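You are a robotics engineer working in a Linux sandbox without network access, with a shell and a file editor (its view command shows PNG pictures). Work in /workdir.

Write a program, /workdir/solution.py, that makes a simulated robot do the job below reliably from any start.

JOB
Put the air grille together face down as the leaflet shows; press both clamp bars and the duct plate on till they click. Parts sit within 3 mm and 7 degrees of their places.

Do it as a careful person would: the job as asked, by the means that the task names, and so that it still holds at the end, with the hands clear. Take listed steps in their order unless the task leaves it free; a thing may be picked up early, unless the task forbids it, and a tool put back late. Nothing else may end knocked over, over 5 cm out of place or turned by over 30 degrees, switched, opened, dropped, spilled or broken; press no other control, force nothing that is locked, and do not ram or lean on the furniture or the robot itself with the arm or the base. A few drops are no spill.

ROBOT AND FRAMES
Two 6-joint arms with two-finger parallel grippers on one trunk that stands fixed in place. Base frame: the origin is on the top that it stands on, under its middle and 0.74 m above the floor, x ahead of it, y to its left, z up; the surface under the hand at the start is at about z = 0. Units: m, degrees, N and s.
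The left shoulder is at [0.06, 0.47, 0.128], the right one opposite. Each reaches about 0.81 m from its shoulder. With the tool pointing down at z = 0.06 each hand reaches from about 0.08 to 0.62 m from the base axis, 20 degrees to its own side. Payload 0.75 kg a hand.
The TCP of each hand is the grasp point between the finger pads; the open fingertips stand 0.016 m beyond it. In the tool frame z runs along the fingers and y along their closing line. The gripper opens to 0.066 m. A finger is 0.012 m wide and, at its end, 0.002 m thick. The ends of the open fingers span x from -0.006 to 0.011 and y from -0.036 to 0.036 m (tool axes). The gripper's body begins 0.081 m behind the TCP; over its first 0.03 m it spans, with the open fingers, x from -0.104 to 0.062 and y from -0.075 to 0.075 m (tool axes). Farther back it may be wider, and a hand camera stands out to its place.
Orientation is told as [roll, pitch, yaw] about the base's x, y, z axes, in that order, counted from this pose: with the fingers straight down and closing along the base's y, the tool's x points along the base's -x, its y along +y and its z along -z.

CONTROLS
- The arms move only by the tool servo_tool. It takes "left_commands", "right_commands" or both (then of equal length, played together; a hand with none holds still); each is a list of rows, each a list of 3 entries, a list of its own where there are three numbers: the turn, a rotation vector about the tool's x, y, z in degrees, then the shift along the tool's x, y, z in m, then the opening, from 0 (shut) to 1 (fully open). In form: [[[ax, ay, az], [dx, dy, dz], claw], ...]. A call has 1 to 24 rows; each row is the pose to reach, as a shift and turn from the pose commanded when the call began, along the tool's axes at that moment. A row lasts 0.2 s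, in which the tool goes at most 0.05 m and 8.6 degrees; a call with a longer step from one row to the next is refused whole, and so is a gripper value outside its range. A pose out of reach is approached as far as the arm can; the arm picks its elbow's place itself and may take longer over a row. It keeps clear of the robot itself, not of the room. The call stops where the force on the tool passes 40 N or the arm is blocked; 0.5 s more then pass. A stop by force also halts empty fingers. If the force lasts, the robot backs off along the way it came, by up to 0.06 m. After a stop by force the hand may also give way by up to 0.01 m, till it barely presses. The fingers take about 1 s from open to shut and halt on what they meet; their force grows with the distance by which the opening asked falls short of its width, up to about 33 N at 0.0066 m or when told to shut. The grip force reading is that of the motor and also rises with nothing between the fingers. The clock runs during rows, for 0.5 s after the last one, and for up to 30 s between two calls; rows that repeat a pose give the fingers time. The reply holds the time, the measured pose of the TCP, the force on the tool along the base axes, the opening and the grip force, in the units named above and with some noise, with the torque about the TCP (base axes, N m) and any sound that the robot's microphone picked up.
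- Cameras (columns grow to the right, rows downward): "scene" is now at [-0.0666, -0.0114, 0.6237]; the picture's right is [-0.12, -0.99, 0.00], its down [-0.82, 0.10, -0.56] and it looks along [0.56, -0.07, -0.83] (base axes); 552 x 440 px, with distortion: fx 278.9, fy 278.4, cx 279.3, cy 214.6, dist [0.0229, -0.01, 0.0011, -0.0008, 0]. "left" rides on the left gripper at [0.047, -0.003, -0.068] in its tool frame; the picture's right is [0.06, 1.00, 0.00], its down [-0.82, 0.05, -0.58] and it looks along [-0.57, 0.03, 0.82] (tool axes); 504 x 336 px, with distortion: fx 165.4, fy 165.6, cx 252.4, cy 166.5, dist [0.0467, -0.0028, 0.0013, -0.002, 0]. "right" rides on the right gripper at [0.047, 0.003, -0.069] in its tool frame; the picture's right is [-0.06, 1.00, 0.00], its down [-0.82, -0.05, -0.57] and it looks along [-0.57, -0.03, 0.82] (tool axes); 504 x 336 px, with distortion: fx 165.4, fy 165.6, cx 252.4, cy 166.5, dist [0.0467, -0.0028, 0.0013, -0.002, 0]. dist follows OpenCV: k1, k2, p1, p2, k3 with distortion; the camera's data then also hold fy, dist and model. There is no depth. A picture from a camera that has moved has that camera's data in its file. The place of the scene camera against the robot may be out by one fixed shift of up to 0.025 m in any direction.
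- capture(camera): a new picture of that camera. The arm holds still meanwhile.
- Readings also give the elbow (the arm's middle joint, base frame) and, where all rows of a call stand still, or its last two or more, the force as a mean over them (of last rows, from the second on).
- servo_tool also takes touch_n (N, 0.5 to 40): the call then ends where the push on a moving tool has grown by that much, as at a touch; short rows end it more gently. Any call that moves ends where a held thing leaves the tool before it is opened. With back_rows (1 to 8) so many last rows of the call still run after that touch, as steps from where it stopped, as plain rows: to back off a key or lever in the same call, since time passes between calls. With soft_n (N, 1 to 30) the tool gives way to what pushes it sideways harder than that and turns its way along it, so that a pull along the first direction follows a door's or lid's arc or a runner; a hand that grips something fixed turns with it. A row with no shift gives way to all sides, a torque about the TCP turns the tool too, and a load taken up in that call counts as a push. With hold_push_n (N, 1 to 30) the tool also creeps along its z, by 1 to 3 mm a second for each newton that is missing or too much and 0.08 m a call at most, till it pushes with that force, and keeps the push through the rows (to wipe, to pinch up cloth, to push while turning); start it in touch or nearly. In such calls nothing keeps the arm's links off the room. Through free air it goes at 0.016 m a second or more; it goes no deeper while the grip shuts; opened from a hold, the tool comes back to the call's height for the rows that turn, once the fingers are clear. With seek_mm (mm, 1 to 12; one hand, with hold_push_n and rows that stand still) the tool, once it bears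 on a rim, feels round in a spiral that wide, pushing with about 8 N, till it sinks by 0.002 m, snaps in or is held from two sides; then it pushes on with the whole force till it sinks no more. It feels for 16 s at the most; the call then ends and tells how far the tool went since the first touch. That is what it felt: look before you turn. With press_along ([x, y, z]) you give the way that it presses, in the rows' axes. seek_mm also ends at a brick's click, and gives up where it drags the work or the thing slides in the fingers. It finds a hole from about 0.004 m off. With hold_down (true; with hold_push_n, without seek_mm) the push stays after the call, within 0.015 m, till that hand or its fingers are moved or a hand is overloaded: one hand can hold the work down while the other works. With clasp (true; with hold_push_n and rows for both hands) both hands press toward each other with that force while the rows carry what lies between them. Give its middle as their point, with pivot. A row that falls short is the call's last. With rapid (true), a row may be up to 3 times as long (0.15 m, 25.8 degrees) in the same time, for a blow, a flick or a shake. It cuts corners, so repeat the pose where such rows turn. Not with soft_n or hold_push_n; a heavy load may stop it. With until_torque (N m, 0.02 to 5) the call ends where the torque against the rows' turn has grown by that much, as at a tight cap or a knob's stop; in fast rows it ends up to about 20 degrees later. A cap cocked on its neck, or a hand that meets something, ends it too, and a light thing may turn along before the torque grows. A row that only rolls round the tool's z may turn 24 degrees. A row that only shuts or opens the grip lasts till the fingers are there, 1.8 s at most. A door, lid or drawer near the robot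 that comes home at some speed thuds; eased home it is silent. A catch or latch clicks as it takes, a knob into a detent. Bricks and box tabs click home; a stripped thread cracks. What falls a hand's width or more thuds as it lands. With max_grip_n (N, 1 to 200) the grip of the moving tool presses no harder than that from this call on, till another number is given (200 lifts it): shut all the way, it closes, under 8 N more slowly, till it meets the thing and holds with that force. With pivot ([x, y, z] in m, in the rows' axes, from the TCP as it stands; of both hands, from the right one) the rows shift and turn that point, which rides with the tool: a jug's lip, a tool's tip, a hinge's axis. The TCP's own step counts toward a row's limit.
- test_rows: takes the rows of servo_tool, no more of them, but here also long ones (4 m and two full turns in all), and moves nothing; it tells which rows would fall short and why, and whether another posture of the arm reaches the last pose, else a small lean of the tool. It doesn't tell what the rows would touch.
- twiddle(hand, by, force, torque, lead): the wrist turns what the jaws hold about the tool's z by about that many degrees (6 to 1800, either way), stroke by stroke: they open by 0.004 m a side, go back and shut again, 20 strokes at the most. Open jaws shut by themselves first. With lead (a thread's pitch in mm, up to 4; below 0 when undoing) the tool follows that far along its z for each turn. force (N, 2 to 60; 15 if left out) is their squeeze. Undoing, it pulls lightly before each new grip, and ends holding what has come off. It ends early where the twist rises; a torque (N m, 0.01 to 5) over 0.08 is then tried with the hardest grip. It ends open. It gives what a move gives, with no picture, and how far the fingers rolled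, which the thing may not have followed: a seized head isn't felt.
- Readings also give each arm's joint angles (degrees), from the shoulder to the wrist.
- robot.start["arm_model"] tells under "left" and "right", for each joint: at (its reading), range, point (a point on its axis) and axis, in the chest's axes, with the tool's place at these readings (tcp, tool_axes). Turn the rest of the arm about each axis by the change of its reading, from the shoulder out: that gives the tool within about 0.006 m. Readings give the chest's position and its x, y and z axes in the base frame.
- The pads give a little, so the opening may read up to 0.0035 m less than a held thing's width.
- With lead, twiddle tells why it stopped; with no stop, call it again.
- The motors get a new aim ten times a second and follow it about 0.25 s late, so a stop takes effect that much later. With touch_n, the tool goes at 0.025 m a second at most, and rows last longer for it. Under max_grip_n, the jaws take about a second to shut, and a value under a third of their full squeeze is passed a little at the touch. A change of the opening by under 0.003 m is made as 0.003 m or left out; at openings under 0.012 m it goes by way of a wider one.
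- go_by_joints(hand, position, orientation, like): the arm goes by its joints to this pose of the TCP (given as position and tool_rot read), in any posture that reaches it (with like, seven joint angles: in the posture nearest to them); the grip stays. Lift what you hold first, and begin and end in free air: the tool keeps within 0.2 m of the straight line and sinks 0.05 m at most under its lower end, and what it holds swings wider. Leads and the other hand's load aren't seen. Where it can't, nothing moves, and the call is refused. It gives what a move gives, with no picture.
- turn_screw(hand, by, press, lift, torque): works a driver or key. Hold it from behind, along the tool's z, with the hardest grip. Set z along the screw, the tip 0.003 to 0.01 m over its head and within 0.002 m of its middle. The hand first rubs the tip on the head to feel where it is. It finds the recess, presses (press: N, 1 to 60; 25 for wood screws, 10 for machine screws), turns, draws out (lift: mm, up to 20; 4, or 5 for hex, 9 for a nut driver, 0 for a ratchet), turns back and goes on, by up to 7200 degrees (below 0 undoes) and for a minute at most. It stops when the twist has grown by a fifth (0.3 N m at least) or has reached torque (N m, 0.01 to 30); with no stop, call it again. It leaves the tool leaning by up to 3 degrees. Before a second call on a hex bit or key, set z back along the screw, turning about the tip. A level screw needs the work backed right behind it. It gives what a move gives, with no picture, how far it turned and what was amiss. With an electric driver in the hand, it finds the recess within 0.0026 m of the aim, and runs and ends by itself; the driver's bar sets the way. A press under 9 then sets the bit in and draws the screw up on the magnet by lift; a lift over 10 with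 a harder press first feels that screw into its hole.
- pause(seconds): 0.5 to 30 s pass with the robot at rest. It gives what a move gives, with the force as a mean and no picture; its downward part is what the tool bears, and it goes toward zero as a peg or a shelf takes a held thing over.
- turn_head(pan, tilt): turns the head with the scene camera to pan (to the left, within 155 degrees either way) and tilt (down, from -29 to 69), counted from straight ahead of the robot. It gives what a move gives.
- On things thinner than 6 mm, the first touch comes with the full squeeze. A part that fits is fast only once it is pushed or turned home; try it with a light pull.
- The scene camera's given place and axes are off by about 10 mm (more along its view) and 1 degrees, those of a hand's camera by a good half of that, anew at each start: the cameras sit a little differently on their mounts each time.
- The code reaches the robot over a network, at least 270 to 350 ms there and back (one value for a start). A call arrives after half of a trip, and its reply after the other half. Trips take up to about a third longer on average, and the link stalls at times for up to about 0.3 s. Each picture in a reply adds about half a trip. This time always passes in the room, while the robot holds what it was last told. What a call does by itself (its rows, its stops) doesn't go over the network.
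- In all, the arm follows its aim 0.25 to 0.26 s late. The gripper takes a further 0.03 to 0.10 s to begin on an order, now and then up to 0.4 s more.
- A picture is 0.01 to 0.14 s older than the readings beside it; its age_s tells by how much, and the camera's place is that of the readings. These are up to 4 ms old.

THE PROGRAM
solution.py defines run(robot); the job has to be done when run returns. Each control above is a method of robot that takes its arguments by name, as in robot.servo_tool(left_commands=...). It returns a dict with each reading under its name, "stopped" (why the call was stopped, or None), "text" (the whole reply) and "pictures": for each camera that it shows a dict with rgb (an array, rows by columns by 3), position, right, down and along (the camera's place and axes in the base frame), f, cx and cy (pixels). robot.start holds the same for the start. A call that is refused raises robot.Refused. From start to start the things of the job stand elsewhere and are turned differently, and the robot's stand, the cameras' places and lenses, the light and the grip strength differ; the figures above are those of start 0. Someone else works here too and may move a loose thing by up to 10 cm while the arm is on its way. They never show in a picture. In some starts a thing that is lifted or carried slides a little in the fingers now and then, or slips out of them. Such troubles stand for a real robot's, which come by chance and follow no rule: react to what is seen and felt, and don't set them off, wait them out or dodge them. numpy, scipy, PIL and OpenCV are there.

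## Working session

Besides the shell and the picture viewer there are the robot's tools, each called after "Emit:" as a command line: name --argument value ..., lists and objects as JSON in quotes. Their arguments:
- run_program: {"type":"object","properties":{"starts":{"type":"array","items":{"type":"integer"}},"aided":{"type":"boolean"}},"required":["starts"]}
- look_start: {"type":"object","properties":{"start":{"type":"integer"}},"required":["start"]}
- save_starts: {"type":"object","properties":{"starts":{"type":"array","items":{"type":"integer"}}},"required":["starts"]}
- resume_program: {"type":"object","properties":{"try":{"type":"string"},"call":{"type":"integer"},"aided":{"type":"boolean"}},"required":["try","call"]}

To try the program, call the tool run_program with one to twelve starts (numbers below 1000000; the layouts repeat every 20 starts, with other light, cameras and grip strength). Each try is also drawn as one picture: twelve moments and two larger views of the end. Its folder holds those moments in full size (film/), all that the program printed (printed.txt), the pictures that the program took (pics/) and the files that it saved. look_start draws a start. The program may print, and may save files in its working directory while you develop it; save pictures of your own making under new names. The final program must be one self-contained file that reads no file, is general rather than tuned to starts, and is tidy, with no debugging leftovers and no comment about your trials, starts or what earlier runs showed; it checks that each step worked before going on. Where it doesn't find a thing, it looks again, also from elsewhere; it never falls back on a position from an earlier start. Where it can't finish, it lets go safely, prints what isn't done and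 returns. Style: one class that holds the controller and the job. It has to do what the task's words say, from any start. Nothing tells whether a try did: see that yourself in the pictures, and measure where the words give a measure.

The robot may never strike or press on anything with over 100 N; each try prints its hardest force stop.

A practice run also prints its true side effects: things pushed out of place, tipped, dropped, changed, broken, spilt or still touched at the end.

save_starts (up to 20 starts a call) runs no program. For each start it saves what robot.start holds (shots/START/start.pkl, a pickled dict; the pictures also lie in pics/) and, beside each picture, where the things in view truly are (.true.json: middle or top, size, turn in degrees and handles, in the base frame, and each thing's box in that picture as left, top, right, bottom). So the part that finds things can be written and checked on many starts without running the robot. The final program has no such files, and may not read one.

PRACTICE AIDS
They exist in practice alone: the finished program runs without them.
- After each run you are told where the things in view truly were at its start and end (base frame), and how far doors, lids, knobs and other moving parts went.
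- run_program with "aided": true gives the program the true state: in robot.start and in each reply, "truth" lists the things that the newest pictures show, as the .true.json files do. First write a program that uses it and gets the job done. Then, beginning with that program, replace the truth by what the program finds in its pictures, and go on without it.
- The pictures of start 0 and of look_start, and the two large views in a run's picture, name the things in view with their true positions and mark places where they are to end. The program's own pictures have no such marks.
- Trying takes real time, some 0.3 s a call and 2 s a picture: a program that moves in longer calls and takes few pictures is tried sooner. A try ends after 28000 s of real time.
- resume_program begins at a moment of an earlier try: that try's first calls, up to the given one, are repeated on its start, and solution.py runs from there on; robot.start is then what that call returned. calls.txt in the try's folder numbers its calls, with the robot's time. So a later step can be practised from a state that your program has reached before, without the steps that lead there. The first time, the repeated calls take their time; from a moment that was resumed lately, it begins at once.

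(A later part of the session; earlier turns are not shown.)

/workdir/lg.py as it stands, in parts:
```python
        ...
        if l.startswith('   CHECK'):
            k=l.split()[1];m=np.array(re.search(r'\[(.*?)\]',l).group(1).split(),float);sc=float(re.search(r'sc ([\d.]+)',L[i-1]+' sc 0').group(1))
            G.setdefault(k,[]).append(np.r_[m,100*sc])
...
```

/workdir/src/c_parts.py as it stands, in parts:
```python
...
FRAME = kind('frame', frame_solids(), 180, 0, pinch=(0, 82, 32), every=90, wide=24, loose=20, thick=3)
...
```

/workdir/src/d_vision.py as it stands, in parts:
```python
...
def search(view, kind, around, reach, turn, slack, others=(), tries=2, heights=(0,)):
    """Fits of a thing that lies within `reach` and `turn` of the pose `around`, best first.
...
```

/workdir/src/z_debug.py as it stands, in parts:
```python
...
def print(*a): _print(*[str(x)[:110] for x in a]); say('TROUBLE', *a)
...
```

Emit:
run_program --starts '[1,0,10,18,12,3]' --aided true

```text
start 1: the program ran to its end; ended at 1039 s after 493 calls; force stops 0; side effects: none; picture: runs/018_start1/film.png
truly, at the start (base frame, m): grille frame middle [0.37, 0.02, 0.022], turned 2.0 degrees; grille slat middle [0.219, 0.288, 0.019], turned -95.0 degrees; grille slat middle [0.247, 0.285, 0.019], turned -95.0 degrees; grille slat middle [0.275, 0.283, 0.019], turned -95.0 degrees; grille slat middle [0.303, 0.28, 0.019], turned -95.0 degrees; grille slat middle [0.331, 0.278, 0.019], turned -95.0 degrees; grille slat middle [0.359, 0.276, 0.019], turned -95.0 degrees; grille slat middle [0.387, 0.273, 0.019], turned -95.0 degrees; filter cassette middle [0.25, -0.293, 0.021], turned -179.0 degrees; draught shutter middle [0.523, 0.301, 0.028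], turned 2.0 degrees; clamp bar middle [0.42, 0.27, 0.014], turned -5.0 degrees; clamp bar middle [0.468, 0.136, 0.005], turned -95.0 degrees; duct plate middle [0.485, -0.225, 0.032], turned -90.0 degrees; grille filter board middle [0.39, -0.225, 0.005], turned -90.0 degrees; grille slat board middle [0.374, 0.274, 0.009], turned -95.0 degrees; air grille leaflet middle [0.676, 0.02, 0.133], turned -90.0 degrees
truly, at the end (base frame, m): grille frame middle [0.386, 0.008, 0.022], turned 4.0 degrees; draught shutter middle [0.385, 0.008, 0.079], turned 4.0 degrees; duct plate middle [0.386, 0.008, 0.059], turned -176.0 degrees; grille slat board middle [0.374, 0.274, 0.009], turned -95.0 degrees; grille filter board middle [0.39, -0.225, 0.005], turned -90.0 degrees
clamp bar: the clamp bar did not click

start 0: the program ran to its end; ended at 896 s after 420 calls; force stops 0; side effects: none; picture: runs/018_start0/film.png
truly, at the start (base frame, m): grille frame middle [0.335, 0.02, 0.022], turned -84.0 degrees; grille slat middle [0.225, 0.27, 0.019], turned -90.0 degrees; grille slat middle [0.253, 0.27, 0.019], turned -90.0 degrees; grille slat middle [0.281, 0.27, 0.019], turned -90.0 degrees; grille slat middle [0.309, 0.27, 0.019], turned -90.0 degrees; grille slat middle [0.337, 0.27, 0.019], turned -90.0 degrees; grille slat middle [0.365, 0.27, 0.019], turned -90.0 degrees; grille slat middle [0.393, 0.27, 0.019], turned -90.0 degrees; filter cassette middle [0.237, -0.291, 0.021], turned 123.0 degrees; draught shutter middle [0.537, 0.302, 0.028], turned -70.0 degrees; clamp bar middle [0.427, 0.27, 0.014], turned 0.0 degrees; clamp bar middle [0.459, 0.27, 0.014], turned 0.0 degrees; duct plate middle [0.485, -0.225, 0.032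], turned -90.0 degrees; grille slat board middle [0.38, 0.27, 0.009], turned -90.0 degrees; grille filter board middle [0.39, -0.225, 0.005], turned -90.0 degrees; air grille leaflet middle [0.676, 0.02, 0.133], turned -90.0 degrees
truly, at the end (base frame, m): grille frame middle [0.338, 0.016, 0.022], turned -83.0 degrees; draught shutter middle [0.338, 0.016, 0.079], turned -83.0 degrees; duct plate middle [0.338, 0.016, 0.059], turned -173.0 degrees; grille slat board middle [0.38, 0.27, 0.009], turned -90.0 degrees; grille filter board middle [0.39, -0.225, 0.005], turned -90.0 degrees
clamp bar: stopped in row 5 (left hand): the held thing left the tool; the commanded pose is now the measured 
clamp bar: the clamp bar did not go in

start 10: the program ran to its end; ended at 1467 s after 661 calls; force stops 0; side effects: none; picture: runs/018_start10/film.png
truly, at the start (base frame, m): grille frame middle [0.289, -0.035, 0.022], turned -94.0 degrees; grille slat middle [0.175, 0.22, 0.019], turned -90.0 degrees; grille slat middle [0.203, 0.22, 0.019], turned -90.0 degrees; grille slat middle [0.231, 0.22, 0.019], turned -90.0 degrees; grille slat middle [0.259, 0.22, 0.019], turned -90.0 degrees; grille slat middle [0.287, 0.22, 0.019], turned -90.0 degrees; grille slat middle [0.315, 0.22, 0.019], turned -90.0 degrees; grille slat middle [0.343, 0.22, 0.019], turned -90.0 degrees; filter cassette middle [0.18, -0.299, 0.021], turned 139.0 degrees; draught shutter middle [0.475, 0.28, 0.028], turned -14.0 degrees; clamp bar middle [0.375, 0.176, 0.014], turned 179.0 degrees; clamp bar middle [0.452, 0.121, 0.014], turned -14.0 degrees; duct plate middle [0.434, -0.285, 0.032], turned -91.0 degrees; grille slat board middle [0.33, 0.22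, 0.009], turned -90.0 degrees; air grille leaflet middle [0.628, -0.043, 0.133], turned -91.0 degrees; grille filter board middle [0.338, -0.284, 0.005], turned -91.0 degrees
truly, at the end (base frame, m): grille frame middle [0.295, -0.052, 0.022], turned -95.0 degrees; draught shutter middle [0.295, -0.051, 0.079], turned -95.0 degrees; duct plate middle [0.295, -0.052, 0.059], turned -95.0 degrees; grille filter board middle [0.338, -0.284, 0.005], turned -91.0 degrees; grille slat board middle [0.33, 0.22, 0.009], turned -90.0 degrees
slat: stopped in row 5 (left hand): the held thing left the tool; the commanded pose is now the measured one
clamp bar: the clamp bar did not click
clamp bar: the clamp bar did not go in
clamp bar: the clamp bar is not where it was

start 18: the program ran to its end; ended at 1002 s after 453 calls; force stops 0; side effects: none; picture: runs/018_start18/film.png
truly, at the start (base frame, m): grille frame middle [0.329, -0.045, 0.022], turned -98.0 degrees; grille slat middle [0.225, 0.22, 0.019], turned -90.0 degrees; grille slat middle [0.253, 0.22, 0.019], turned -90.0 degrees; grille slat middle [0.281, 0.22, 0.019], turned -90.0 degrees; grille slat middle [0.309, 0.22, 0.019], turned -90.0 degrees; grille slat middle [0.337, 0.22, 0.019], turned -90.0 degrees; grille slat middle [0.365, 0.22, 0.019], turned -90.0 degrees; grille slat middle [0.393, 0.22, 0.019], turned -90.0 degrees; filter cassette middle [0.292, -0.297, 0.021], turned -90.0 degrees; draught shutter middle [0.524, 0.186, 0.028], turned -5.0 degrees; clamp bar middle [0.427, 0.22, 0.014], turned 0.0 degrees; clamp bar middle [0.459, 0.22, 0.014], turned 0.0 degrees; duct plate middle [0.487, -0.297, 0.032], turned -90.0 degrees; grille slat board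 middle [0.38, 0.22, 0.009], turned -90.0 degrees; grille filter board middle [0.392, -0.297, 0.005], turned -90.0 degrees; air grille leaflet middle [0.677, -0.051, 0.133], turned -90.0 degrees
truly, at the end (base frame, m): grille frame middle [0.335, -0.049, 0.022], turned -98.0 degrees; draught shutter middle [0.336, -0.049, 0.079], turned -96.0 degrees; duct plate middle [0.335, -0.049, 0.059], turned -97.0 degrees; grille filter board middle [0.392, -0.297, 0.005], turned -90.0 degrees; grille slat board middle [0.379, 0.22, 0.009], turned -90.0 degrees
clamp bar: the fingers missed the clamp bar

start 12: the program ran to its end; ended at 838 s after 398 calls; force stops 0; side effects: none; picture: runs/018_start12/film.png
truly, at the start (base frame, m): grille frame middle [0.314, -0.014, 0.022], turned -84.0 degrees; grille slat middle [0.221, 0.246, 0.019], turned -93.0 degrees; grille slat middle [0.249, 0.244, 0.019], turned -93.0 degrees; grille slat middle [0.277, 0.243, 0.019], turned -93.0 degrees; grille slat middle [0.305, 0.242, 0.019], turned -93.0 degrees; grille slat middle [0.333, 0.24, 0.019], turned -93.0 degrees; grille slat middle [0.361, 0.239, 0.019], turned -93.0 degrees; grille slat middle [0.389, 0.238, 0.019], turned -93.0 degrees; filter cassette middle [0.223, -0.299, 0.021], turned -108.0 degrees; draught shutter middle [0.548, 0.252, 0.028], turned 160.0 degrees; clamp bar middle [0.423, 0.256, 0.014], turned -7.0 degrees; clamp bar middle [0.454, 0.235, 0.014], turned -3.0 degrees; duct plate middle [0.446, -0.363, 0.032], turned -86.0 degrees; grille slat board middle [0.376, 0.238, 0.009], turned -93.0 degrees; grille filter board middle [0.39, -0.275, 0.005], turned -90.0 degrees; air grille leaflet middle [0.676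, -0.03, 0.133], turned -90.0 degrees
truly, at the end (base frame, m): grille frame middle [0.318, -0.016, 0.022], turned -82.0 degrees; draught shutter middle [0.317, -0.015, 0.079], turned 98.0 degrees; duct plate middle [0.318, -0.016, 0.059], turned -82.0 degrees; grille filter board middle [0.39, -0.275, 0.005], turned -90.0 degrees; grille slat board middle [0.376, 0.238, 0.009], turned -93.0 degrees

start 3: the program ran to its end; ended at 1489 s after 685 calls; force stops 0; side effects: ag bar0 is still touched; picture: runs/018_start3/film.png
truly, at the start (base frame, m): grille frame middle [0.295, 0.017, 0.022], turned 2.0 degrees; grille slat middle [0.225, 0.27, 0.019], turned -90.0 degrees; grille slat middle [0.253, 0.27, 0.019], turned -90.0 degrees; grille slat middle [0.281, 0.27, 0.019], turned -90.0 degrees; grille slat middle [0.309, 0.27, 0.019], turned -90.0 degrees; grille slat middle [0.337, 0.27, 0.019], turned -90.0 degrees; grille slat middle [0.365, 0.27, 0.019], turned -90.0 degrees; grille slat middle [0.393, 0.27, 0.019], turned -90.0 degrees; filter cassette middle [0.227, -0.236, 0.021], turned -75.0 degrees; draught shutter middle [0.569, 0.324, 0.026], turned 94.0 degrees; clamp bar middle [0.427, 0.27, 0.014], turned 0.0 degrees; clamp bar middle [0.459, 0.27, 0.014], turned 0.0 degrees; duct plate middle [0.487, -0.222, 0.032], turned -90.0 degrees; grille slat board middle [0.38, 0.27, 0.009], turned -90.0 degrees; grille filter board middle [0.392, -0.221, 0.005], turned -90.0 degrees; air grille leaflet middle [0.679, 0.023, 0.133], turned -90.0 degrees
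truly, at the end (base frame, m): grille frame middle [0.299, 0.009, 0.022], turned 2.0 degrees; grille slat middle [0.301, -0.051, 0.014], turned 3.0 degrees; grille slat middle [0.301, -0.03, 0.014], turned 3.0 degrees; grille slat middle [0.299, -0.01, 0.014], turned 3.0 degrees; grille slat middle [0.298, 0.01, 0.014], turned 2.0 degrees; grille slat middle [0.297, 0.03, 0.014], turned 2.0 degrees; grille slat middle [0.297, 0.049, 0.014], turned 2.0 degrees; grille slat middle [0.296, 0.069, 0.014], turned 2.0 degrees; filter cassette middle [0.227, -0.236, 0.021], turned -75.0 degrees; draught shutter middle [0.57, 0.324, 0.026], turned 94.0 degrees; clamp bar middle [0.349, 0.011, 0.03], turned 3.0 degrees; clamp bar middle [0.506, 0.305, 0.014], turned -179.0 degrees; duct plate middle [0.487, -0.222, 0.032], turned -90.0 degrees; grille slat board middle [0.38, 0.27, 0.009], turned -90.0 degrees; grille filter board middle [0.392, -0.221, 0.005], turned -90.0 degrees; air grille leaflet middle [0.679, 0.023, 0.133], turned -90.0 degrees
clamp bar: the clamp bar did not click
clamp bar: the clamp bar did not go in
clamp bar: the clamp bar cannot be brought over its seat
clamp bar: the clamp bar is not seen in the other hand
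clamp bar: row 1 steps farther than a row can; nothing moved
clamp bar: row 1 steps farther than a row can; nothing moved
clamp bar: the clamp bar did not go in
clamp bar: the clamp bar has slipped out
clamp bar: the clamp bar did not go in
<run_path>.Trouble: a clamp bar could not be fitted
```

```bash
cd /workdir && cat > ev.py <<'EOF'
import sys,re
# ev.py run from_pattern [to_pattern]: compact log
L=open(f'runs/{sys.argv[1]}/dev.txt').read().split('\n')
a=next(i for i,l in enumerate(L) if re.search(sys.argv[2],l))
b=next((i for i,l in enumerate(L) if i>a and len(sys.argv)>3 and re.search(sys.argv[3],l)),len(L)-1)
out='';
for l in L[a:b+1]:
    l=re.sub(r' +',' ',l).strip().replace('[ ','[').replace(' ]',']')
    if l.startswith('look'): w=l.split();out+=f'\nL{w[1]}{w[2][0]}{w[3]} ';continue
    if l.startswith('search FRAME'):
        m=re.search(r'sc ([\d.]+)',l);out+=f'F{m.group(1) if m else "-"} ' if int(l.split()[2])<20 else l[7:70]+' ';continue
    if l.startswith('search'): out+=re.sub(r' [\d.]+s$','',l[7:])[:90]+' ';continue
    if l.startswith('held'):
        v=re.search(r'\[(.*)\]',l).group(1).split();out+=f'h({v[0]},{v[2]},p{v[4]}) ';continue
    if l.startswith('MEASURE'): out+='M'+l[8:].split(' F ')[0].replace('truth','T');continue
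    out+='\n'+l[:150]
print(out)
EOF
python ev.py 018_start3 "PLAN left BAR" "TROUBLE.*not seen"; tail -qn1 runs/018_*/dev.txt
```

```text
PLAN left BAR 7 lean 10 at [462.1 269.6 6.1 0. 0. 89.9] tidy True
L62l#219 BAR 6 sc 0.77 seen 235 d [0.4 -0.5 1. -0. 0.1 -0.1] [] 
grip left 0 -> 10.7 #226 33.3
L63l#229 F0.77 h(-0.3,0.5,p0.7) M[-10. 0.4 38.3 0.4 0.4 -0.3] T [-10.2 0.4 39.] yaw 0 tilt 1
L64l#235 F0.72 h(0.,0.,p-0.) M[-1.5 -0.7 24.6 0.1 0.2 0.1] T [-1.3 -0.9 25.] yaw 1 tilt 1
L65l#237 F0.71 h(0.,0.,p-0.) M[0.8 -0.1 22.8 0.1 -0.2 -0.] T [0.7 0. 23.] yaw 1 tilt 2
L66l#239 F0.70 h(-0.,0.,p-0.) M[-0.5 -1.3 12. -0.1 -0.6 -0.1] T [-0.3 -1. 13.] yaw 1 tilt 1
L67l#241 F0.69 h(-0.1,0.9,p1.5) M[-0.9 -0.3 1.3 0. 1.3 -0.1] T [-0.3 0. 1.] yaw 1 tilt 1
grip left 20 -> 19.7 #242 0.0
grip left 0 -> 10.7 #246 32.9
pressed [1.6 -5.6 0.] [0.2, 0.2, 4.1]
>> hand_over ['left'] {} #256
L68r#261 SIDEWAYS_BAR 15 sc 0.70 seen 264 d [1.7 1.9 2.7 0.6 0.2 -3.6] [0.62] 
PLAN right SIDEWAYS_BAR 7 lean 20 at [287.5 1.2 133.9 1.6 -66.8 163.3] tidy True
L69r#263 SIDEWAYS_BAR 6 sc 0.74 seen 220 d [1.1 -0.2 -3.6 -1.3 -1.1 -0.2] [] 
grip right 0 -> 9.0 #266 32.7
grip left 20 -> 19.7 #267 0.0
>> hand_over ['right'] {} #269
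L70l#275 BAR 15 sc 0.77 seen 232 d [-0.8 -0.9 -1.4 -2.1 -2.7 -0.6] [] 
PLAN left BAR 7 lean 20 at [291.2 -5.9 130.3 3.7 66.2 165.5] tidy True
L71l#277 BAR 6 sc 0.71 seen 218 d [0.8 -0.4 -0.2 1.5 0.1 -0.4] [] 
grip left 0 -> 11.0 #284 33.0
grip right 20 -> 19.7 #285 0.1
L72l#290 F0.77 h(1.,-0.,p0.) M[6. -3.3 38.8 0. 0.4 -0.9] T [4.2 -3.3 42.] yaw 0 tilt 178
L73l#296 F0.77 h(0.,-0.,p0.) M[-2.3 -1.6 22.2 -0.5 0.1 -0.2] T [-3.7 -1.9 25.] yaw 1 tilt 178
L74l#300 F0.76 h(0.,-0.,p0.) M[0.8 -0.2 23.7 -0. -0. 0.1] T [-0.6 -0. 26.] yaw 1 tilt 178
L75l#302 F0.73 h(0.,-0.,p0.) M[0.9 1.1 14. 0.2 -0.3 -0.] T [-0.6 1. 17.] yaw 1 tilt 178
L76l#304 F0.73 h(0.1,0.6,p-1.) M[1.3 -0.2 1.3 0. -0.9 -0.2] T [-0.6 -0. 3.] yaw 0 tilt 178
grip left 20 -> 19.7 #305 0.0
grip left 0 -> 10.7 #308 33.0
pressed [3.9 -8. -0.] [0.4, -1.6, 5.1]
TROUBLE clamp bar: the clamp bar did not click
>> recover [] {'let_go': False} #318
>> find_frame [] {} #322
L77r#325 FRAME 120 sc 0.87 seen 1545 d [0.3 -5.2 1.7 0.4 -0.1 0.3] [0.68 
L78l#328 F0.81 h(0.6,-1.3,p2.) M[11.7 -4.5 36.1 -0.2 3.5 0.2] T [10.2 -4.6 37.] yaw 0 tilt 176
L79l#334 F0.81 h(-0.,-0.2,p0.3) M[0.9 0.4 24.3 -0.2 0.1 -0.1] T [-1.6 0. 25.] yaw 0 tilt 180
L80l#336 F0.79 h(0.,-0.,p0.) M[0. 0.5 23.5 -0.1 0.2 -0.1] T [-1.6 0. 25.] yaw 0 tilt 179
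L81l#338 F0.75 h(-0.3,-1.7,p2.8) M[1. -0.2 14.2 -0.2 2.5 -0.1] T [-0.6 -0. 16.] yaw 0 tilt 177
L82l#345 F0.79 h(0.,0.2,p-0.2) M[0. 0.4 23.4 0.2 -0.1 0.2] T [-0.6 -0. 25.] yaw 0 tilt 179
L83l#347 F0.77 h(0.,-0.,p0.) M[0.3 0.1 13.1 0.1 0.1 0.1] T [-0.6 1. 15.] yaw 0 tilt 179
L84l#349 F0.76 h(0.1,0.5,p-0.7) M[0.1 -0.5 1.4 0. -0.7 0.2] T [-0.6 -0. 3.] yaw 0 tilt 179
grip left 20 -> 19.7 #350 0.1
grip left 0 -> 10.7 #352 33.2
pressed [3.1 -9. -2.4] [2.6, -5.0, 3.9]
>> hand_over ['left'] {} #362
L85r#368 SIDEWAYS_BAR 15 sc 0.67 seen 262 d [0.8 1.3 -0.8 -1.7 0.2 -2.2] [0.53] 
PLAN right SIDEWAYS_BAR 7 lean 20 at [290.5 3.5 132.3 1.1 -71.3 162.9] tidy True
L86r#370 SIDEWAYS_BAR 6 sc 0.65 seen 215 d [-1. -0.1 2. 1.9 1.1 0.3] [] 
grip right 0 -> 8.7 #373 32.8
grip left 20 -> 19.7 #374 0.0
>> hand_over ['right'] {} #376
L87l#382 BAR 15 sc 0.68 seen 232 d [-2.8 -1.1 -1.2 0.6 -2.6 -1.7] [0.57] 
PLAN left BAR 7 lean 20 at [293. -4. 129.4 2.7 69.7 163.3] tidy True
L88l#384 BAR 6 sc 0.68 seen 213 d [-3.7 -0.2 6.9 1.9 2.9 -0.3] [] 
grip left 0 -> 10.7 #389 33.4
grip right 20 -> 19.7 #390 0.0
L89l#395 F0.79 h(-0.4,-0.9,p1.5) M[7.3 0.4 42.1 -0.1 1.6 0.2] T [10.3 0.6 38.] yaw 1 tilt 2
L90l#399 F0.77 h(-0.,-0.2,p0.2) M[-0.7 0.6 24.2 -0.1 -0.2 -0.1] T [2.3 0.9 19.] yaw 1 tilt 3
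L91l#401 F0.76 h(0.2,2.2,p-3.5) M[-0.6 0.3 16.3 -0.3 -3.3 -0.1] T [2.3 0.9 12.] yaw 1 tilt 6
L92l#404 F0.77 h(0.,-0.,p0.) M[0.7 -0.6 22.5 -0. 0.4 -0.] T [2.3 -0.1 18.] yaw 1 tilt 2
L93l#406 F0.76 h(0.2,1.6,p-2.5) M[-0. 0.4 15.3 0.1 -2.6 -0.1] T [1.3 0.9 11.] yaw 0 tilt 5
L94l#412 F0.78 h(-0.,-0.3,p0.5) M[0.6 -0.1 23.9 -0. 0.7 0.1] T [-0.7 -0. 20.] yaw 1 tilt 2
L95l#414 F0.79 h(0.,-0.,p0.) M[0.6 -1.2 13. 0.1 -0.4 -0.1] T [-0.8 -1. 8.] yaw 0 tilt 3
L96l#416 F0.74 h(-0.2,-1.1,p1.8) M[0.9 0. 6.1 0.3 1.3 -0.] T [-0.7 -0. 1.] yaw 0 tilt 1
TROUBLE clamp bar: the clamp bar did not go in
>> recover [] {'let_go': True} #416
>> put_back ['left'] {} #420
grip left 20 -> 19.7 #428 0.1
>> find_frame [] {} #429
L97l#432 FRAME 120 sc 0.88 seen 1684 d [-0.1 0.9 1.4 -0.2 -0. -0.1] [0.7 
>> hunt ['clamp bar'] {} #433
L98l#435 BAR 120 sc 0.83 seen 184 d [-0.7 -0.5 9.3 -5.3 -1. 0.5] [0.77, 0.65] 
L99l#437 BAR 20 sc 0.75 seen 250 d [2.7 32.6 8.9 5.1 3.8 0.3] [] 
L100l#439 BAR 20 sc 0.81 seen 219 d [-4.9 -5.7 -2.6 0. -0.1 -1.8] [0.63] 
PLAN left BAR 7 lean 10 at [430.6 269.7 6.4 -0. -0. -90.1] tidy True
L101l#441 BAR 6 sc 0.75 seen 238 d [-0. -0.7 0.6 0. -0.1 -0.1] [] 
grip left 0 -> 10.7 #443 33.4
L102l#446 F0.77 h(0.,0.3,p-0.5) M[8.1 -1.8 38.9 -0.6 -0.4 -0.4] T [7.2 -1.3 39.] yaw 0 tilt 1
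L103l#451 F0.71 h(0.,0.,p0.) M[0.4 0.3 23.3 0.1 -0.3 -0.1] T [-0.7 -0. 24.] yaw 0 tilt 1
L104l#453 F0.69 h(-0.,-0.2,p0.3) M[0.4 0.2 9.9 -0.1 0.9 0.1] T [-0.7 -0. 11.] yaw 0 tilt 2
L105l#455 F0.74 h(0.1,0.9,p-1.5) M[1.2 0.4 2.1 0. -0.9 -0.3] T [-0.7 -0. 2.] yaw 0 tilt 1
grip left 20 -> 19.7 #456 0.1
grip left 0 -> 10.7 #459 33.2
#463 servo_tool !! None ['heard: snap'] {'hold_push_n': 22}
pressed [1.2 -3.7 -1.1] [-1.8, 4.4, 4.2]
grip left 20 -> 20.0 #465 0.1
L106l#469 F0.75 BAR 1 sc 0.83 seen 219 d [0. -0.7 0.1 0.3 -0.1 -0.2] [] 
CHECK clamp bar [0. -0.7 0.1 0.3 -0.1 -0.2] truth [-0.6 1. 0.] yaw -1 tilt 0
>> survey ['clamp bar'] {} #469
L107s#471 BAR 400 sc 0.86 seen 104 d [-81.5 -4. 17.5 0.2 0.1 -87.5] [0.79, 0.75] 
>> hunt ['clamp bar'] {} #471
L108r#473 BAR 120 sc 0.72 seen 203 d [-0.6 -18.6 38.4 -3.8 -1.7 0.] [] 
L109r#475 BAR 120 sc 0.82 seen 165 d [-8.7 -18.1 31.9 7.7 2.8 1.4] [0.76, 0.0] 
L110r#477 BAR 20 sc 0.85 seen 11 d [-5.8 -20.3 -8.1 1.7 0.1 1.9] [] 
PLAN right BAR 8 lean 10 at [248. -3.1 -6.9 -1.4 -3.6 -87.8] tidy False
L111r#479 BAR 6 sc 0.78 seen 27 d [-1.3 4. 0.3 0.8 -1. 0.6] [] 
#490 servo_tool !! None ['heard: pop'] {}
grip right 0 -> 10.7 #490 32.8
L112r#493 F0.69 h(1.9,14.2,p23.2) M[-2.4 -1.1 51.4 -0.4 22.9 -0.7] T [-13.3 -0.5 70.] yaw 0 tilt 4
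L113r#499 F0.67 h(-0.3,5.5,p8.8) M[0.1 0. 30.2 0.4 8.6 0.3] T [-20.3 -0.3 41.] yaw 1 tilt 12
L114r#501 F0.65 h(0.2,11.2,p17.8) M[20.9 -10.6 21.3 0. 17.9 -0.1] T [-4.6 -9.8 28.] yaw 0 tilt 5
#503 servo_tool !! None ['right hand out of reach, approached as far as the arm can: row 4 (row 4: joint 5 at its end (1 is at the shoulder); short by
L115r#508 F0.71 h(0.,0.,p0.) M[55.9 -33.5 13. -0.3 2.2 0.5] T [27.6 -33. 21.] yaw 1 tilt 9
L116r#514 F0.67 h(0.,0.,p0.) M[58.3 -34.3 6.3 -0.7 1.4 0.9] T [29.6 -34. 14.] yaw 1 tilt 9
L117r#520 F0.66 h(-0.,0.,p0.) M[58. -35.4 3.9 -0.8 1.3 1.1] T [29.5 -35. 12.] yaw 1 tilt 9
L118r#526 F0.66 h(-0.,-0.,p0.) M[57.3 -35.2 4.2 -0.7 1.4 0.9] T [27.5 -35. 12.] yaw 1 tilt 9
TROUBLE clamp bar: the clamp bar cannot be brought over its seat
>> recover [] {'let_go': False} #526
>> find_frame [] {} #530
L119l#533 FRAME 120 sc 0.78 seen 1783 d [1.3 0.5 1. -0. -0.1 -0.6] [0.64, 
L120r#537 F0.66 h(-0.3,0.,p0.) M[-9.2 -1.6 28.7 0. 0.9 -0.3] T [-37.8 -1.7 36.] yaw 0 tilt 10
L121r#541 F0.65 h(-0.,-0.,p0.) M[0.4 -0.5 23.3 -0.1 -0.2 0.] T [-27.8 -0.1 31.] yaw 0 tilt 11
L122r#543 F0.65 h(-0.,0.,p0.) M[-0.4 0.4 13.1 -0.2 0.5 0.4] T [-29.8 0. 24.] yaw 1 tilt 5
L123r#545 F0.63 h(-0.1,0.9,p1.5) M[1.1 -1.4 1.8 -0. 1.4 -0.2] T [-27.8 -1.1 18.] yaw 0 tilt 3
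grip right 20 -> 19.7 #546 0.0
grip right 0 -> 10.7 #547 33.4
pressed [4.1 8.1 -7.8] [1.7, 4.5, 5.7]
>> hand_over ['right'] {} #557
L124l#563 SIDEWAYS_BAR 15 sc 0.25 seen 242 d [-5.8 10.8 -4.9 -1.7 6. -4.6] [] 
TROUBLE clamp bar: the clamp bar is not seen in the other hand
END 12 calls 420 time 896.0 rss 397
END 12 calls 493 time 1039.0 rss 392
END 12 calls 661 time 1467.1 rss 387
END 12 calls 398 time 837.6 rss 392
END 12 calls 453 time 1001.9 rss 398
END 8 calls 683 time 1486.5 rss 247
```

View /workdir/runs/018_start3/film.png

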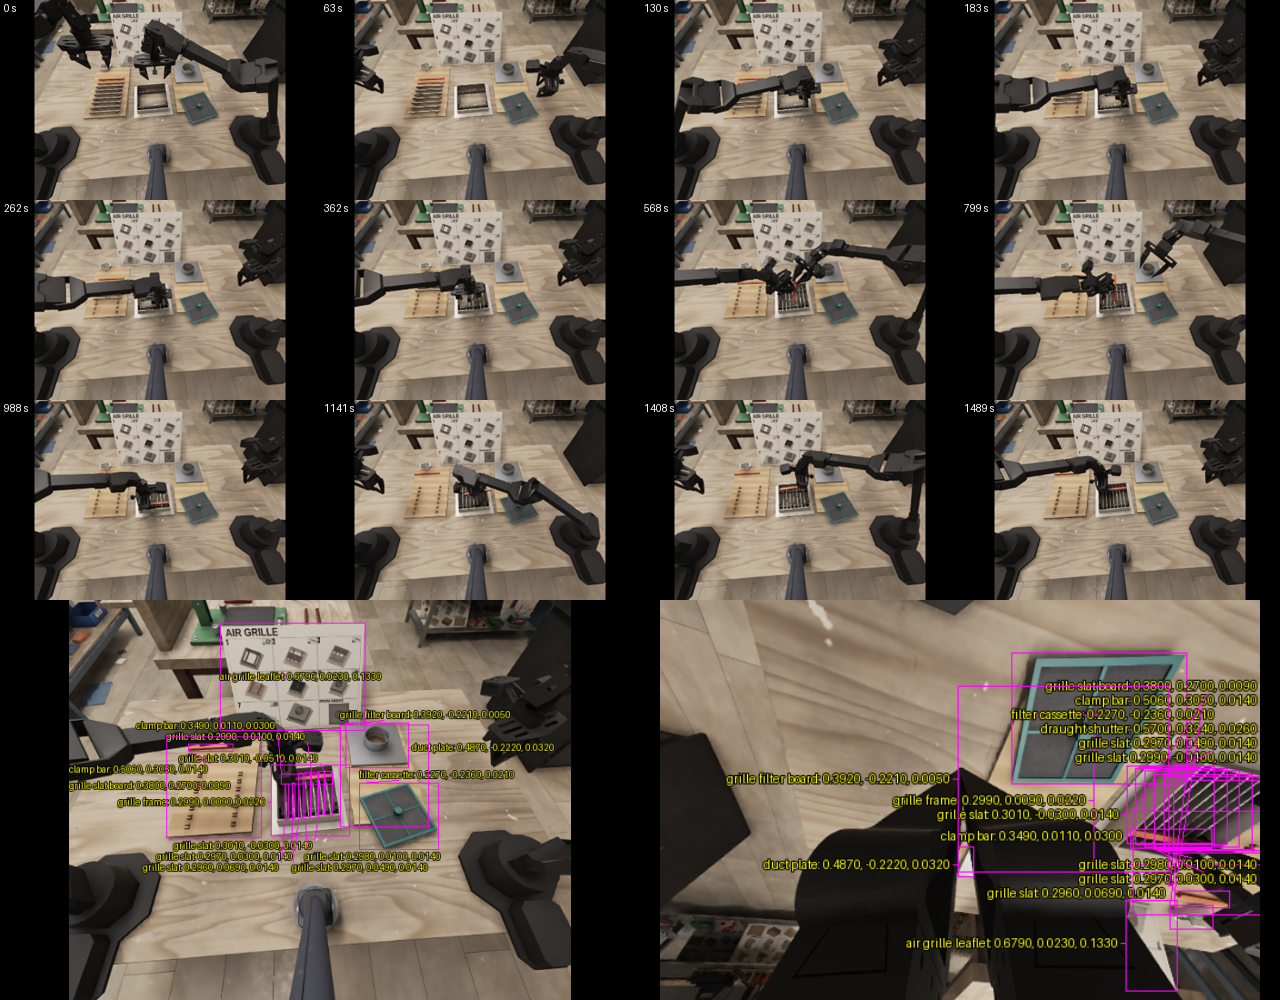

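```bash
cd /workdir && python ev.py 018_start10 "PLAN left BAR" "PLAN right CASS" | cut -c1-170; for s in 0 1 12 18; do grep -E "pressed|snap" runs/018_start$s/dev.txt | tr -s ' ' | tr '\n' ';' | sed 's/servo_tool !! None//g'; echo; done
```

```text
PLAN left BAR 7 lean 15 at [451.5 118.2 6.1 0. 0. 76.1] tidy True
L65l#248 BAR 6 sc 0.72 seen 246 d [0.6 0.4 1.2 -0. 0. -0.2] [0.18] 
grip left 0 -> 10.9 #252 31.9
L66l#256 F0.86 h(0.3,-2.,p-3.3) M[-9.8 -0.7 39.6 -0.6 -3.3 -0.4] T [-9.5 0.5 39.] yaw 0 tilt 5
L67l#261 F0.79 h(0.,-0.3,p-0.5) M[0.5 -0.4 22.7 -0.2 -0.4 -0.1] T [0.5 0.2 22.] yaw 0 tilt 1
L68l#263 F0.71 h(-0.1,0.5,p0.7) M[-0.6 -0.7 6.6 -0.7 0.4 0.2] T [-0.5 0.1 6.] yaw 0 tilt 1
L69l#265 F0.71 h(-0.,0.3,p0.5) M[-0.7 0.1 3.7 0.3 0.4 0.3] T [-0.5 0.1 2.] yaw 0 tilt 2
grip left 20 -> 19.9 #266 0.0
grip left 0 -> 10.9 #270 31.8
pressed [2.1 -5.4 -0.2] [-1.2, 5.9, 4.7]
>> hand_over ['left'] {} #280
L70r#285 SIDEWAYS_BAR 15 sc 0.71 seen 237 d [1.2 1.5 2.6 -1.1 -0.1 -2.3] [] 
PLAN right SIDEWAYS_BAR 7 lean 20 at [287.1 -0.1 132.9 2. -70.1 163.3] tidy True
L71r#287 SIDEWAYS_BAR 6 sc 0.68 seen 233 d [0.1 -0.1 -0.3 -1. -0.4 -0.1] [] 
grip right 0 -> 9.0 #294 32.2
grip left 20 -> 19.9 #295 0.1
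>> hand_over ['right'] {} #297
L72l#303 BAR 15 sc 0.76 seen 289 d [0.4 -2.5 3.9 -3.7 -0.3 0.5] [0.72] 
PLAN left BAR 7 lean 20 at [289.6 0.8 134.5 -1.2 -64.1 -167.7] tidy True
L73l#305 BAR 6 sc 0.72 seen 240 d [0.3 0.2 -1.3 -0.9 -0.2 -0.1] [] 
grip left 0 -> 10.9 #313 32.0
grip right 20 -> 19.9 #314 0.1
L74l#319 F0.87 h(-0.2,0.2,p-0.2) M[11. 2.8 40.3 0.3 0.1 -0.] T [11.3 2.7 39.] yaw -1 tilt 178
L75l#323 F0.77 h(0.1,0.9,p-1.5) M[-0.4 0.2 23.8 0.2 -1.5 -0.2] T [-0.5 -0.2 22.] yaw 0 tilt 178
L76l#325 F0.70 h(0.,0.2,p-0.2) M[-1. 1.2 11.2 0.6 -0.3 0.] T [-0.6 0.8 9.] yaw 0 tilt 178
L77l#327 F0.69 h(0.1,0.5,p-0.7) M[-1.5 0.5 3.1 -0.1 -0.5 -0.2] T [-0.6 0.8 0.] yaw 0 tilt 179
grip left 20 -> 19.9 #328 0.0
grip left 0 -> 10.9 #331 32.3
pressed [2.3 -6.4 -2.1] [-0.1, 4.2, 3.6]
TROUBLE clamp bar: the clamp bar did not click
>> recover [] {'let_go': False} #341
>> find_frame [] {} #345
L78r#348 FRAME 120 sc 0.88 seen 1670 d [-3.3 -0.9 0.4 0.2 -0.6 -0.9] [0. 
L79l#351 F0.85 h(-0.,-0.3,p0.5) M[5. 7.2 33.4 1.4 1.1 -0.5] T [4.7 8.2 34.] yaw 0 tilt 177
L80l#355 F0.82 h(0.,-0.,p0.) M[0.9 -0.8 24.4 -0.3 0.1 -0.1] T [1.4 -0.1 25.] yaw 0 tilt 179
L81l#357 F0.73 h(-0.,-0.,p0.) M[-1. 1. 11.1 0. 0.5 -0.] T [-0.8 1.7 12.] yaw 0 tilt 179
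L82l#359 F0.74 h(0.1,0.8,p-1.2) M[-0.7 -0.1 1.4 0. -1.2 -0.1] T [-0.7 0.8 1.] yaw 0 tilt 179
grip left 20 -> 19.9 #360 0.1
grip left 0 -> 10.9 #362 31.9
pressed [2.1 -6.9 -1.9] [-0.2, 2.5, 4.5]
>> hand_over ['left'] {} #372
L83r#377 SIDEWAYS_BAR 15 sc 0.68 seen 290 d [3.4 2. -2.6 0.1 -3.8 -3.4] [0.64, 0.48] 
PLAN right SIDEWAYS_BAR 7 lean 20 at [286.5 3.2 128.7 7.4 -69. 164.3] tidy True
L84r#379 SIDEWAYS_BAR 6 sc 0.73 seen 231 d [-3. -1.3 4.8 -1.5 3.9 0.5] [] 
grip right 0 -> 8.7 #386 31.9
grip left 20 -> 19.9 #387 0.1
>> hand_over ['right'] {} #389
L85l#395 BAR 15 sc 0.73 seen 236 d [-1.7 -2.1 5.3 1.2 0.1 0.3] [] 
PLAN left BAR 7 lean 20 at [292.5 2.3 135.7 -0.1 -71. -165.] tidy True
L86l#397 BAR 6 sc 0.63 seen 286 d [-0.6 -1.1 -0.3 -4. -0.4 -0.5] [] 
grip left 0 -> 10.9 #401 32.2
grip right 20 -> 19.9 #402 0.1
L87l#407 F0.87 h(1.9,1.3,p-2.) M[11.6 6.2 41.9 0.1 -1.8 0.5] T [12.9 6. 39.] yaw 0 tilt 4
L88l#410 F0.76 h(-0.3,-1.6,p2.5) M[-1.2 -0.1 22.5 -0.1 2.3 -0.2] T [0.3 0.8 19.] yaw 0 tilt 1
L89l#416 F0.78 h(-0.,-0.2,p0.3) M[-0.1 0.9 27.3 -0.2 0.3 0.1] T [2.2 2. 24.] yaw 0 tilt 2
L90l#422 F0.76 h(0.1,0.5,p-0.8) M[0.8 -0.3 20.8 0.2 -0.7 -0.] T [2.4 0. 17.] yaw 0 tilt 2
L91l#424 F0.70 h(0.3,2.7,p-4.2) M[0.2 0.6 13.6 0.4 -4.4 0.2] T [1.3 0.9 11.] yaw 0 tilt 6
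L92l#431 F0.72 h(0.,0.2,p-0.2) M[0.1 -0.6 22.3 -0.4 0.3 -0.2] T [-0.6 -0.2 19.] yaw 0 tilt 1
L93l#433 F0.69 h(-0.,-0.,p0.) M[-0.6 1.5 9.9 0.4 0.3 -0.] T [-0.8 1.7 7.] yaw 0 tilt 1
L94l#435 F0.69 h(0.,0.3,p-0.5) M[-0.3 -0.4 5.7 -0.2 -0.3 -0.3] T [-0.6 -0.2 1.] yaw 0 tilt 1
TROUBLE clamp bar: the clamp bar did not go in
>> recover [] {'let_go': True} #435
>> put_back ['left'] {} #439
grip left 20 -> 19.9 #447 0.1
>> find_frame [] {} #448
L95r#452 FRAME 120 sc 0.89 seen 1654 d [-1.1 -0.5 0.7 0.2 -0.4 -0.4] [0. 
>> hunt ['clamp bar'] {} #453
L96l#455 BAR 120 sc 0.83 seen 127 d [48.7 89.2 43.5 0.3 -1.6 13.2] [0.82, 0.78] 
L97l#457 BAR 20 sc 0.74 seen 233 d [-13.1 1.6 -28.2 -2.2 5.2 0.1] [0.62] 
PLAN left BAR 7 lean 20 at [375.5 209.3 30.2 -4. 0.6 89.1] tidy False
L98l#459 BAR 6 [] 
TROUBLE clamp bar: the clamp bar is not where it was
>> recover [] {'let_go': False} #459
>> find_frame [] {} #463
L99r#466 FRAME 120 sc 0.89 seen 1632 d [0.1 0.2 0.6 0.2 -0.4 -0.] [0.74, 
L100l#469 BAR 20 [] 
>> hunt ['clamp bar'] {} #469
L101l#471 BAR 120 sc 0.90 seen 136 d [-34.2 -78.3 22.3 -12.3 1.9 -12.8] [0.82, 0.82] 
L102l#473 BAR 20 sc 0.88 seen 204 d [-12.8 -3.5 -20.9 10.4 1.5 -0.3] [0.61] 
PLAN left BAR 7 lean 20 at [450.8 113.3 2.8 -2.9 0.3 75.5] tidy False
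L103l#475 BAR 6 sc 0.75 seen 284 d [1.4 0.8 1.3 3.6 -0.1 0.2] [] 
grip left 0 -> 10.9 #482 32.0
L104l#486 F0.87 h(-0.3,0.6,p1.) M[-9.2 -3. 40.9 -1. 0.3 -0.2] T [-6.2 -2.4 44.] yaw -1 tilt 3
L105l#492 F0.75 h(0.,-0.3,p-0.5) M[-0.2 -2.1 23. -0.3 -0.6 0.1] T [2.9 -2.6 27.] yaw 0 tilt 3
L106l#498 F0.74 h(-0.,0.2,p0.2) M[0.3 1.6 21.9 0.1 0. -0.2] T [3.5 1.5 25.] yaw 0 tilt 3
L107l#503 F0.75 h(0.,-0.,p-0.) M[0.6 0.4 24.5 -0. -0. 0.1] T [3.6 0.5 28.] yaw 0 tilt 3
L108l#505 F0.73 h(-0.1,0.5,p0.7) M[-1.6 -1.7 13.2 -0.3 0.5 0.3] T [0.8 -1.7 16.] yaw 0 tilt 3
L109l#507 F0.69 h(-0.2,1.3,p2.) M[-1.5 0.1 1.2 -0.1 1.9 0.1] T [0.7 -0.8 4.] yaw 0 tilt 2
grip left 20 -> 19.9 #508 0.1
grip left 0 -> 10.9 #512 32.5
#516 servo_tool !! None ['heard: snap'] {'hold_push_n': 22}
pressed [2.1 -5.7 -3.5] [-1.1, 4.8, 5.1]
grip left 20 -> 19.9 #518 0.0
L110l#522 F0.79 BAR 1 sc 0.82 seen 243 d [0.1 1. 0. 0.2 -0.3 0.] [] 
CHECK clamp bar [0.1 1. 0. 0.2 -0.3 0.] truth [0.6 0.2 0.] yaw 0 tilt 0
L111l#524 BAR 20 [] 
>> hunt ['clamp bar'] {} #524
L112l#526 BAR 120 sc 0.75 seen 195 d [21.2 -40.6 9.2 -7.3 -0.9 0.6] [0.58, 0.57] 
L113l#528 BAR 20 sc 0.82 seen 229 d [-0.8 1.6 -3.7 2.7 1.4 -0.3] [0.63] 
PLAN left BAR 8 lean 10 at [415.3 229.2 5.3 -4. -3.2 89.3] tidy False
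L114l#530 BAR 6 sc 0.78 seen 252 d [0.7 -0.1 1.5 1.2 -0.2 -0.2] [] 
grip left 0 -> 10.9 #534 32.4
L115l#537 F0.78 h(0.2,0.5,p0.7) M[-11.5 -1.6 37.3 0.2 0.8 -0.2] T [-10.5 -2.1 39.] yaw 0 tilt 1
L116l#542 F0.69 h(0.,-0.,p-0.) M[0.9 -1.4 24.6 -0.5 -0.2 0.2] T [1.5 -1.1 26.] yaw 0 tilt 1
L117l#548 F0.68 h(0.,-0.,p-0.) M[0.7 -1. 22.9 -0.2 -0. -0.1] T [1.5 -1.1 24.] yaw 0 tilt 1
L118l#552 F0.70 h(0.,-0.,p-0.) M[0.5 -0.4 23.4 -0.1 -0.3 0.2] T [1.5 -1.1 24.] yaw 0 tilt 2
L119l#554 F0.67 h(-0.1,0.5,p0.7) M[-0.1 -0.7 12.5 -0.4 0.6 -0.] T [0.5 -1.2 13.] yaw 0 tilt 1
L120l#556 F0.61 h(-0.1,0.9,p1.5) M[-0.1 -0. 1.5 0.2 1.6 -0.1] T [0.4 -0.2 2.] yaw 0 tilt 1
grip left 20 -> 19.9 #557 0.1
grip left 0 -> 10.9 #559 32.2
#563 servo_tool !! None ['heard: snap'] {'hold_push_n': 22}
pressed [1.4 -3.8 -1.7] [-2.4, 3.5, 3.7]
grip left 20 -> 19.6 #565 0.1
L121l#569 F0.74 BAR 1 sc 0.82 seen 219 d [0.1 -0.7 -0.2 0.3 -0. -0.3] [] 
CHECK clamp bar [0.1 -0.7 -0.2 0.3 -0. -0.3] truth [-0.6 -0.2 0.] yaw 0 tilt 0
L122r#572 CASSETTE 20 sc 0.82 seen 1044 d [-4.7 0.6 0.2 -0.3 0.6 1.1] [] 
PLAN right CASSETTE 9 lean 0 at [179.9 -300.9 9.2 -0.1 0.7 -41.1] tidy True
 #239  ['heard: snap'] {'hold_push_n': 22}; pressed [ 2. -2.5 -1.5] [-0.7, 1.5, 2.3]; #331  ['heard: snap'] {'hold_push_n': 22}; pressed [ 2.8 -4.3 -1.6] [-2.9, 5.6, 2.9]; #390  ['heard: snap'] {'hold_push_n': 26}; pressed [ 0.6 0.8 -1.7] [-3.3, -5.4, 2.4];
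 #274  ['heard: snap'] {'hold_push_n': 22}; pressed [ 2.6 -4.4 -1.6] [-1.2, 2.7, 6.4]; #276  ['heard: snap'] {}; pressed [ 5.2 -6.3 -2.4] [-0.5, 0.3, 4.7]; pressed [ 5.3 -7.1 -0.1] [3.5, -4.5, 5.3]; #397  ['heard: snap'] {'hold_push_n': 18}; pressed [ 3.7 -4.4 -1.8] [-1.8, 1.5, 4.6]; #461  ['heard: snap'] {'hold_push_n': 26}; pressed [ 0.7 2.7 -7.1] [-2.5, -2.5, 2.5];
 #250  ['heard: snap'] {'hold_push_n': 22}; pressed [ 1.1 -1.4 -1.5] [-0.5, 2.0, 3.9]; #295  ['heard: snap'] {'hold_push_n': 22}; pressed [ 1.8 -3.7 -1.3] [-1.5, 5.0, 4.7]; #361  ['heard: snap'] {'hold_push_n': 26}; pressed [ 2.6 3.7 -7.4] [-1.8, -5.4, 1.8];
 #271  ['heard: snap'] {'hold_push_n': 22}; pressed [ 2.9 -4.7 -1.7] [-4.1, 8.7, 5.1]; #347  ['heard: snap'] {'hold_push_n': 22}; pressed [ 2.2 -3.8 -1.7] [-1.4, 2.9, 4.4]; #424  ['heard: snap'] {'hold_push_n': 26}; pressed [ 2.6 3.3 -1.6] [-1.8, -2.9, 1.9];
```

```bash
cd /workdir && python ev.py 018_start0 "left the tool" "CHECK clamp" | cut -c1-170; python ev.py 018_start18 "PLAN left BAR" "CHECK clamp" | cut -c1-170
```

```text
#256 servo_tool !! stopped in row 5 (left hand): the held thing left the tool; the commanded pose is now the measured one ['stopped in row 5 (left han
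TROUBLE clamp bar: stopped in row 5 (left hand): the held thing left the tool; the commanded pose is now the measured one
>> recover [] {'let_go': False} #256
>> find_frame [] {} #260
L71l#262 FRAME 120 sc 0.82 seen 1874 d [2.9 -0.5 -1. 0.5 -0. -0.] [0.62, 
>> hunt ['clamp bar'] {} #263
L72l#265 BAR 120 sc 0.80 seen 197 d [1.5 0.5 12. -5.6 -2.1 0.2] [0.68, 0.61] 
L73l#267 BAR 20 sc 0.85 seen 269 d [0. 0.5 -5. 1. 3.2 -0.4] [0.65] 
PLAN left BAR 8 lean 10 at [432. 274.3 7. -4.5 -2.8 90.2] tidy False
L74l#269 BAR 6 sc 0.79 seen 293 d [1.5 -0.2 3. 1.1 -0.8 0.1] [] 
grip left 0 -> 11.0 #272 32.9
L75l#276 F0.77 h(3.5,-6.1,p-10.5) M[-6.3 1. 35.5 0.1 -10.1 -0.] T [-7.6 2.1 32.] yaw 0 tilt 8
L76l#279 F0.73 h(-0.1,0.6,p1.) M[-0.2 0.5 25. 0.2 1.2 -0.1] T [-1.7 0.5 21.] yaw 0 tilt 4
L77l#281 F0.69 h(-0.1,0.6,p1.) M[1.8 -0.7 11.1 -0.3 0.7 0.1] T [1.1 -0.9 7.] yaw 0 tilt 2
L78l#283 F0.69 h(0.,0.,p-0.) M[1.1 0.8 5.7 -0.1 0.2 -0.2] T [0.3 0.2 1.] yaw 0 tilt 2
TROUBLE clamp bar: the clamp bar did not go in
>> recover [] {'let_go': True} #283
>> put_back ['left'] {} #287
grip left 20 -> 19.8 #296 0.0
>> find_frame [] {} #297
L79l#299 FRAME 120 sc 0.83 seen 1872 d [2.2 -2. -0.8 0.5 -0. -0.1] [0.62 
>> hunt ['clamp bar'] {} #300
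L80l#302 BAR 120 sc 0.80 seen 196 d [-4.1 1. 14.5 -6. -3.6 0.4] [0.7, 0.62] 
L81l#304 BAR 20 sc 0.85 seen 268 d [0.4 0.1 -5.9 0.9 4. -0.9] [0.66] 
PLAN left BAR 8 lean 10 at [432.9 271.7 8.7 -4.2 -3.8 89.8] tidy False
L82l#306 BAR 6 sc 0.79 seen 292 d [0.8 -0.8 0.6 0.5 0.1 0.] [] 
grip left 0 -> 10.6 #310 32.5
L83l#314 F0.76 h(0.7,0.6,p1.) M[-6.3 -1.4 38.7 -0.3 1.4 -0.1] T [-4.9 -1.2 40.] yaw 0 tilt 1
L84l#320 F0.71 h(0.,-0.2,p-0.3) M[0.8 -0.8 21.4 -0.5 -0.2 -0.1] T [2.1 -1. 23.] yaw 0 tilt 2
L85l#322 F0.68 h(-0.,0.2,p0.2) M[-0.5 -1.4 12.3 -0.2 0.5 0.1] T [0. -1.7 14.] yaw 1 tilt 2
L86l#324 F0.63 h(-0.,-0.,p0.) M[-0.9 -0.3 0.9 -0.4 0.1 0.1] T [-0.8 -0.6 3.] yaw 0 tilt 2
grip left 20 -> 19.8 #325 0.1
grip left 0 -> 10.6 #327 32.7
#331 servo_tool !! None ['heard: snap'] {'hold_push_n': 22}
pressed [2.8 -4.3 -1.6] [-2.9, 5.6, 2.9]
grip left 20 -> 19.8 #333 0.0
L87l#337 F0.77 BAR 1 sc 0.80 seen 228 d [0.1 0.8 -0.2 -0.3 -0.1 0.1] [] 
CHECK clamp bar [0.1 0.8 -0.2 -0.3 -0.1 0.1] truth [1.1 0.2 0.] yaw 0 tilt 0

PLAN left BAR 7 lean 20 at [467. 183.7 3. 0.5 -4.4 -90.4] tidy False
L68l#234 BAR 6 sc 0.72 seen 282 d [-7.9 -3.7 2.6 -4.8 3.3 0.4] [0.53] 
grip left 0 -> 10.8 #243 32.9
L69l#246 F0.87 h(-0.6,0.8,p1.3) M[-6.9 -8.1 40.2 -0.3 0.9 0.3] T [-4.9 -8.3 44.] yaw 1 tilt 1
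L70l#252 F0.74 h(0.,0.,p0.) M[1.4 0.4 22.2 0.4 0.4 -0.2] T [3.1 -0.1 25.] yaw 0 tilt 2
L71l#258 F0.75 h(0.,-0.,p0.) M[0.5 -0.7 24.8 0.1 -0.1 0.1] T [2.2 -1.2 28.] yaw 1 tilt 3
L72l#260 F0.71 h(-0.,0.3,p0.5) M[-0.4 -1.4 11.9 -0.1 0.5 0.2] T [1.2 -1.4 14.] yaw 1 tilt 2
L73l#262 F0.74 h(-0.2,1.4,p2.3) M[-1.9 0.4 0.7 0.1 2.4 -0.] T [1. 0.6 3.] yaw 0 tilt 2
grip left 20 -> 19.8 #263 0.0
grip left 0 -> 10.8 #267 33.4
#271 servo_tool !! None ['heard: snap'] {'hold_push_n': 22}
pressed [2.9 -4.7 -1.7] [-4.1, 8.7, 5.1]
grip left 20 -> 19.8 #273 0.2
L74l#277 F0.78 BAR 1 sc 0.80 seen 209 d [0.1 0.8 0. -0.3 -0.3 0.1] [] 
CHECK clamp bar [0.1 0.8 0. -0.3 -0.3 0.1] truth [0.1 -0.5 0.] yaw 0 tilt 0
```

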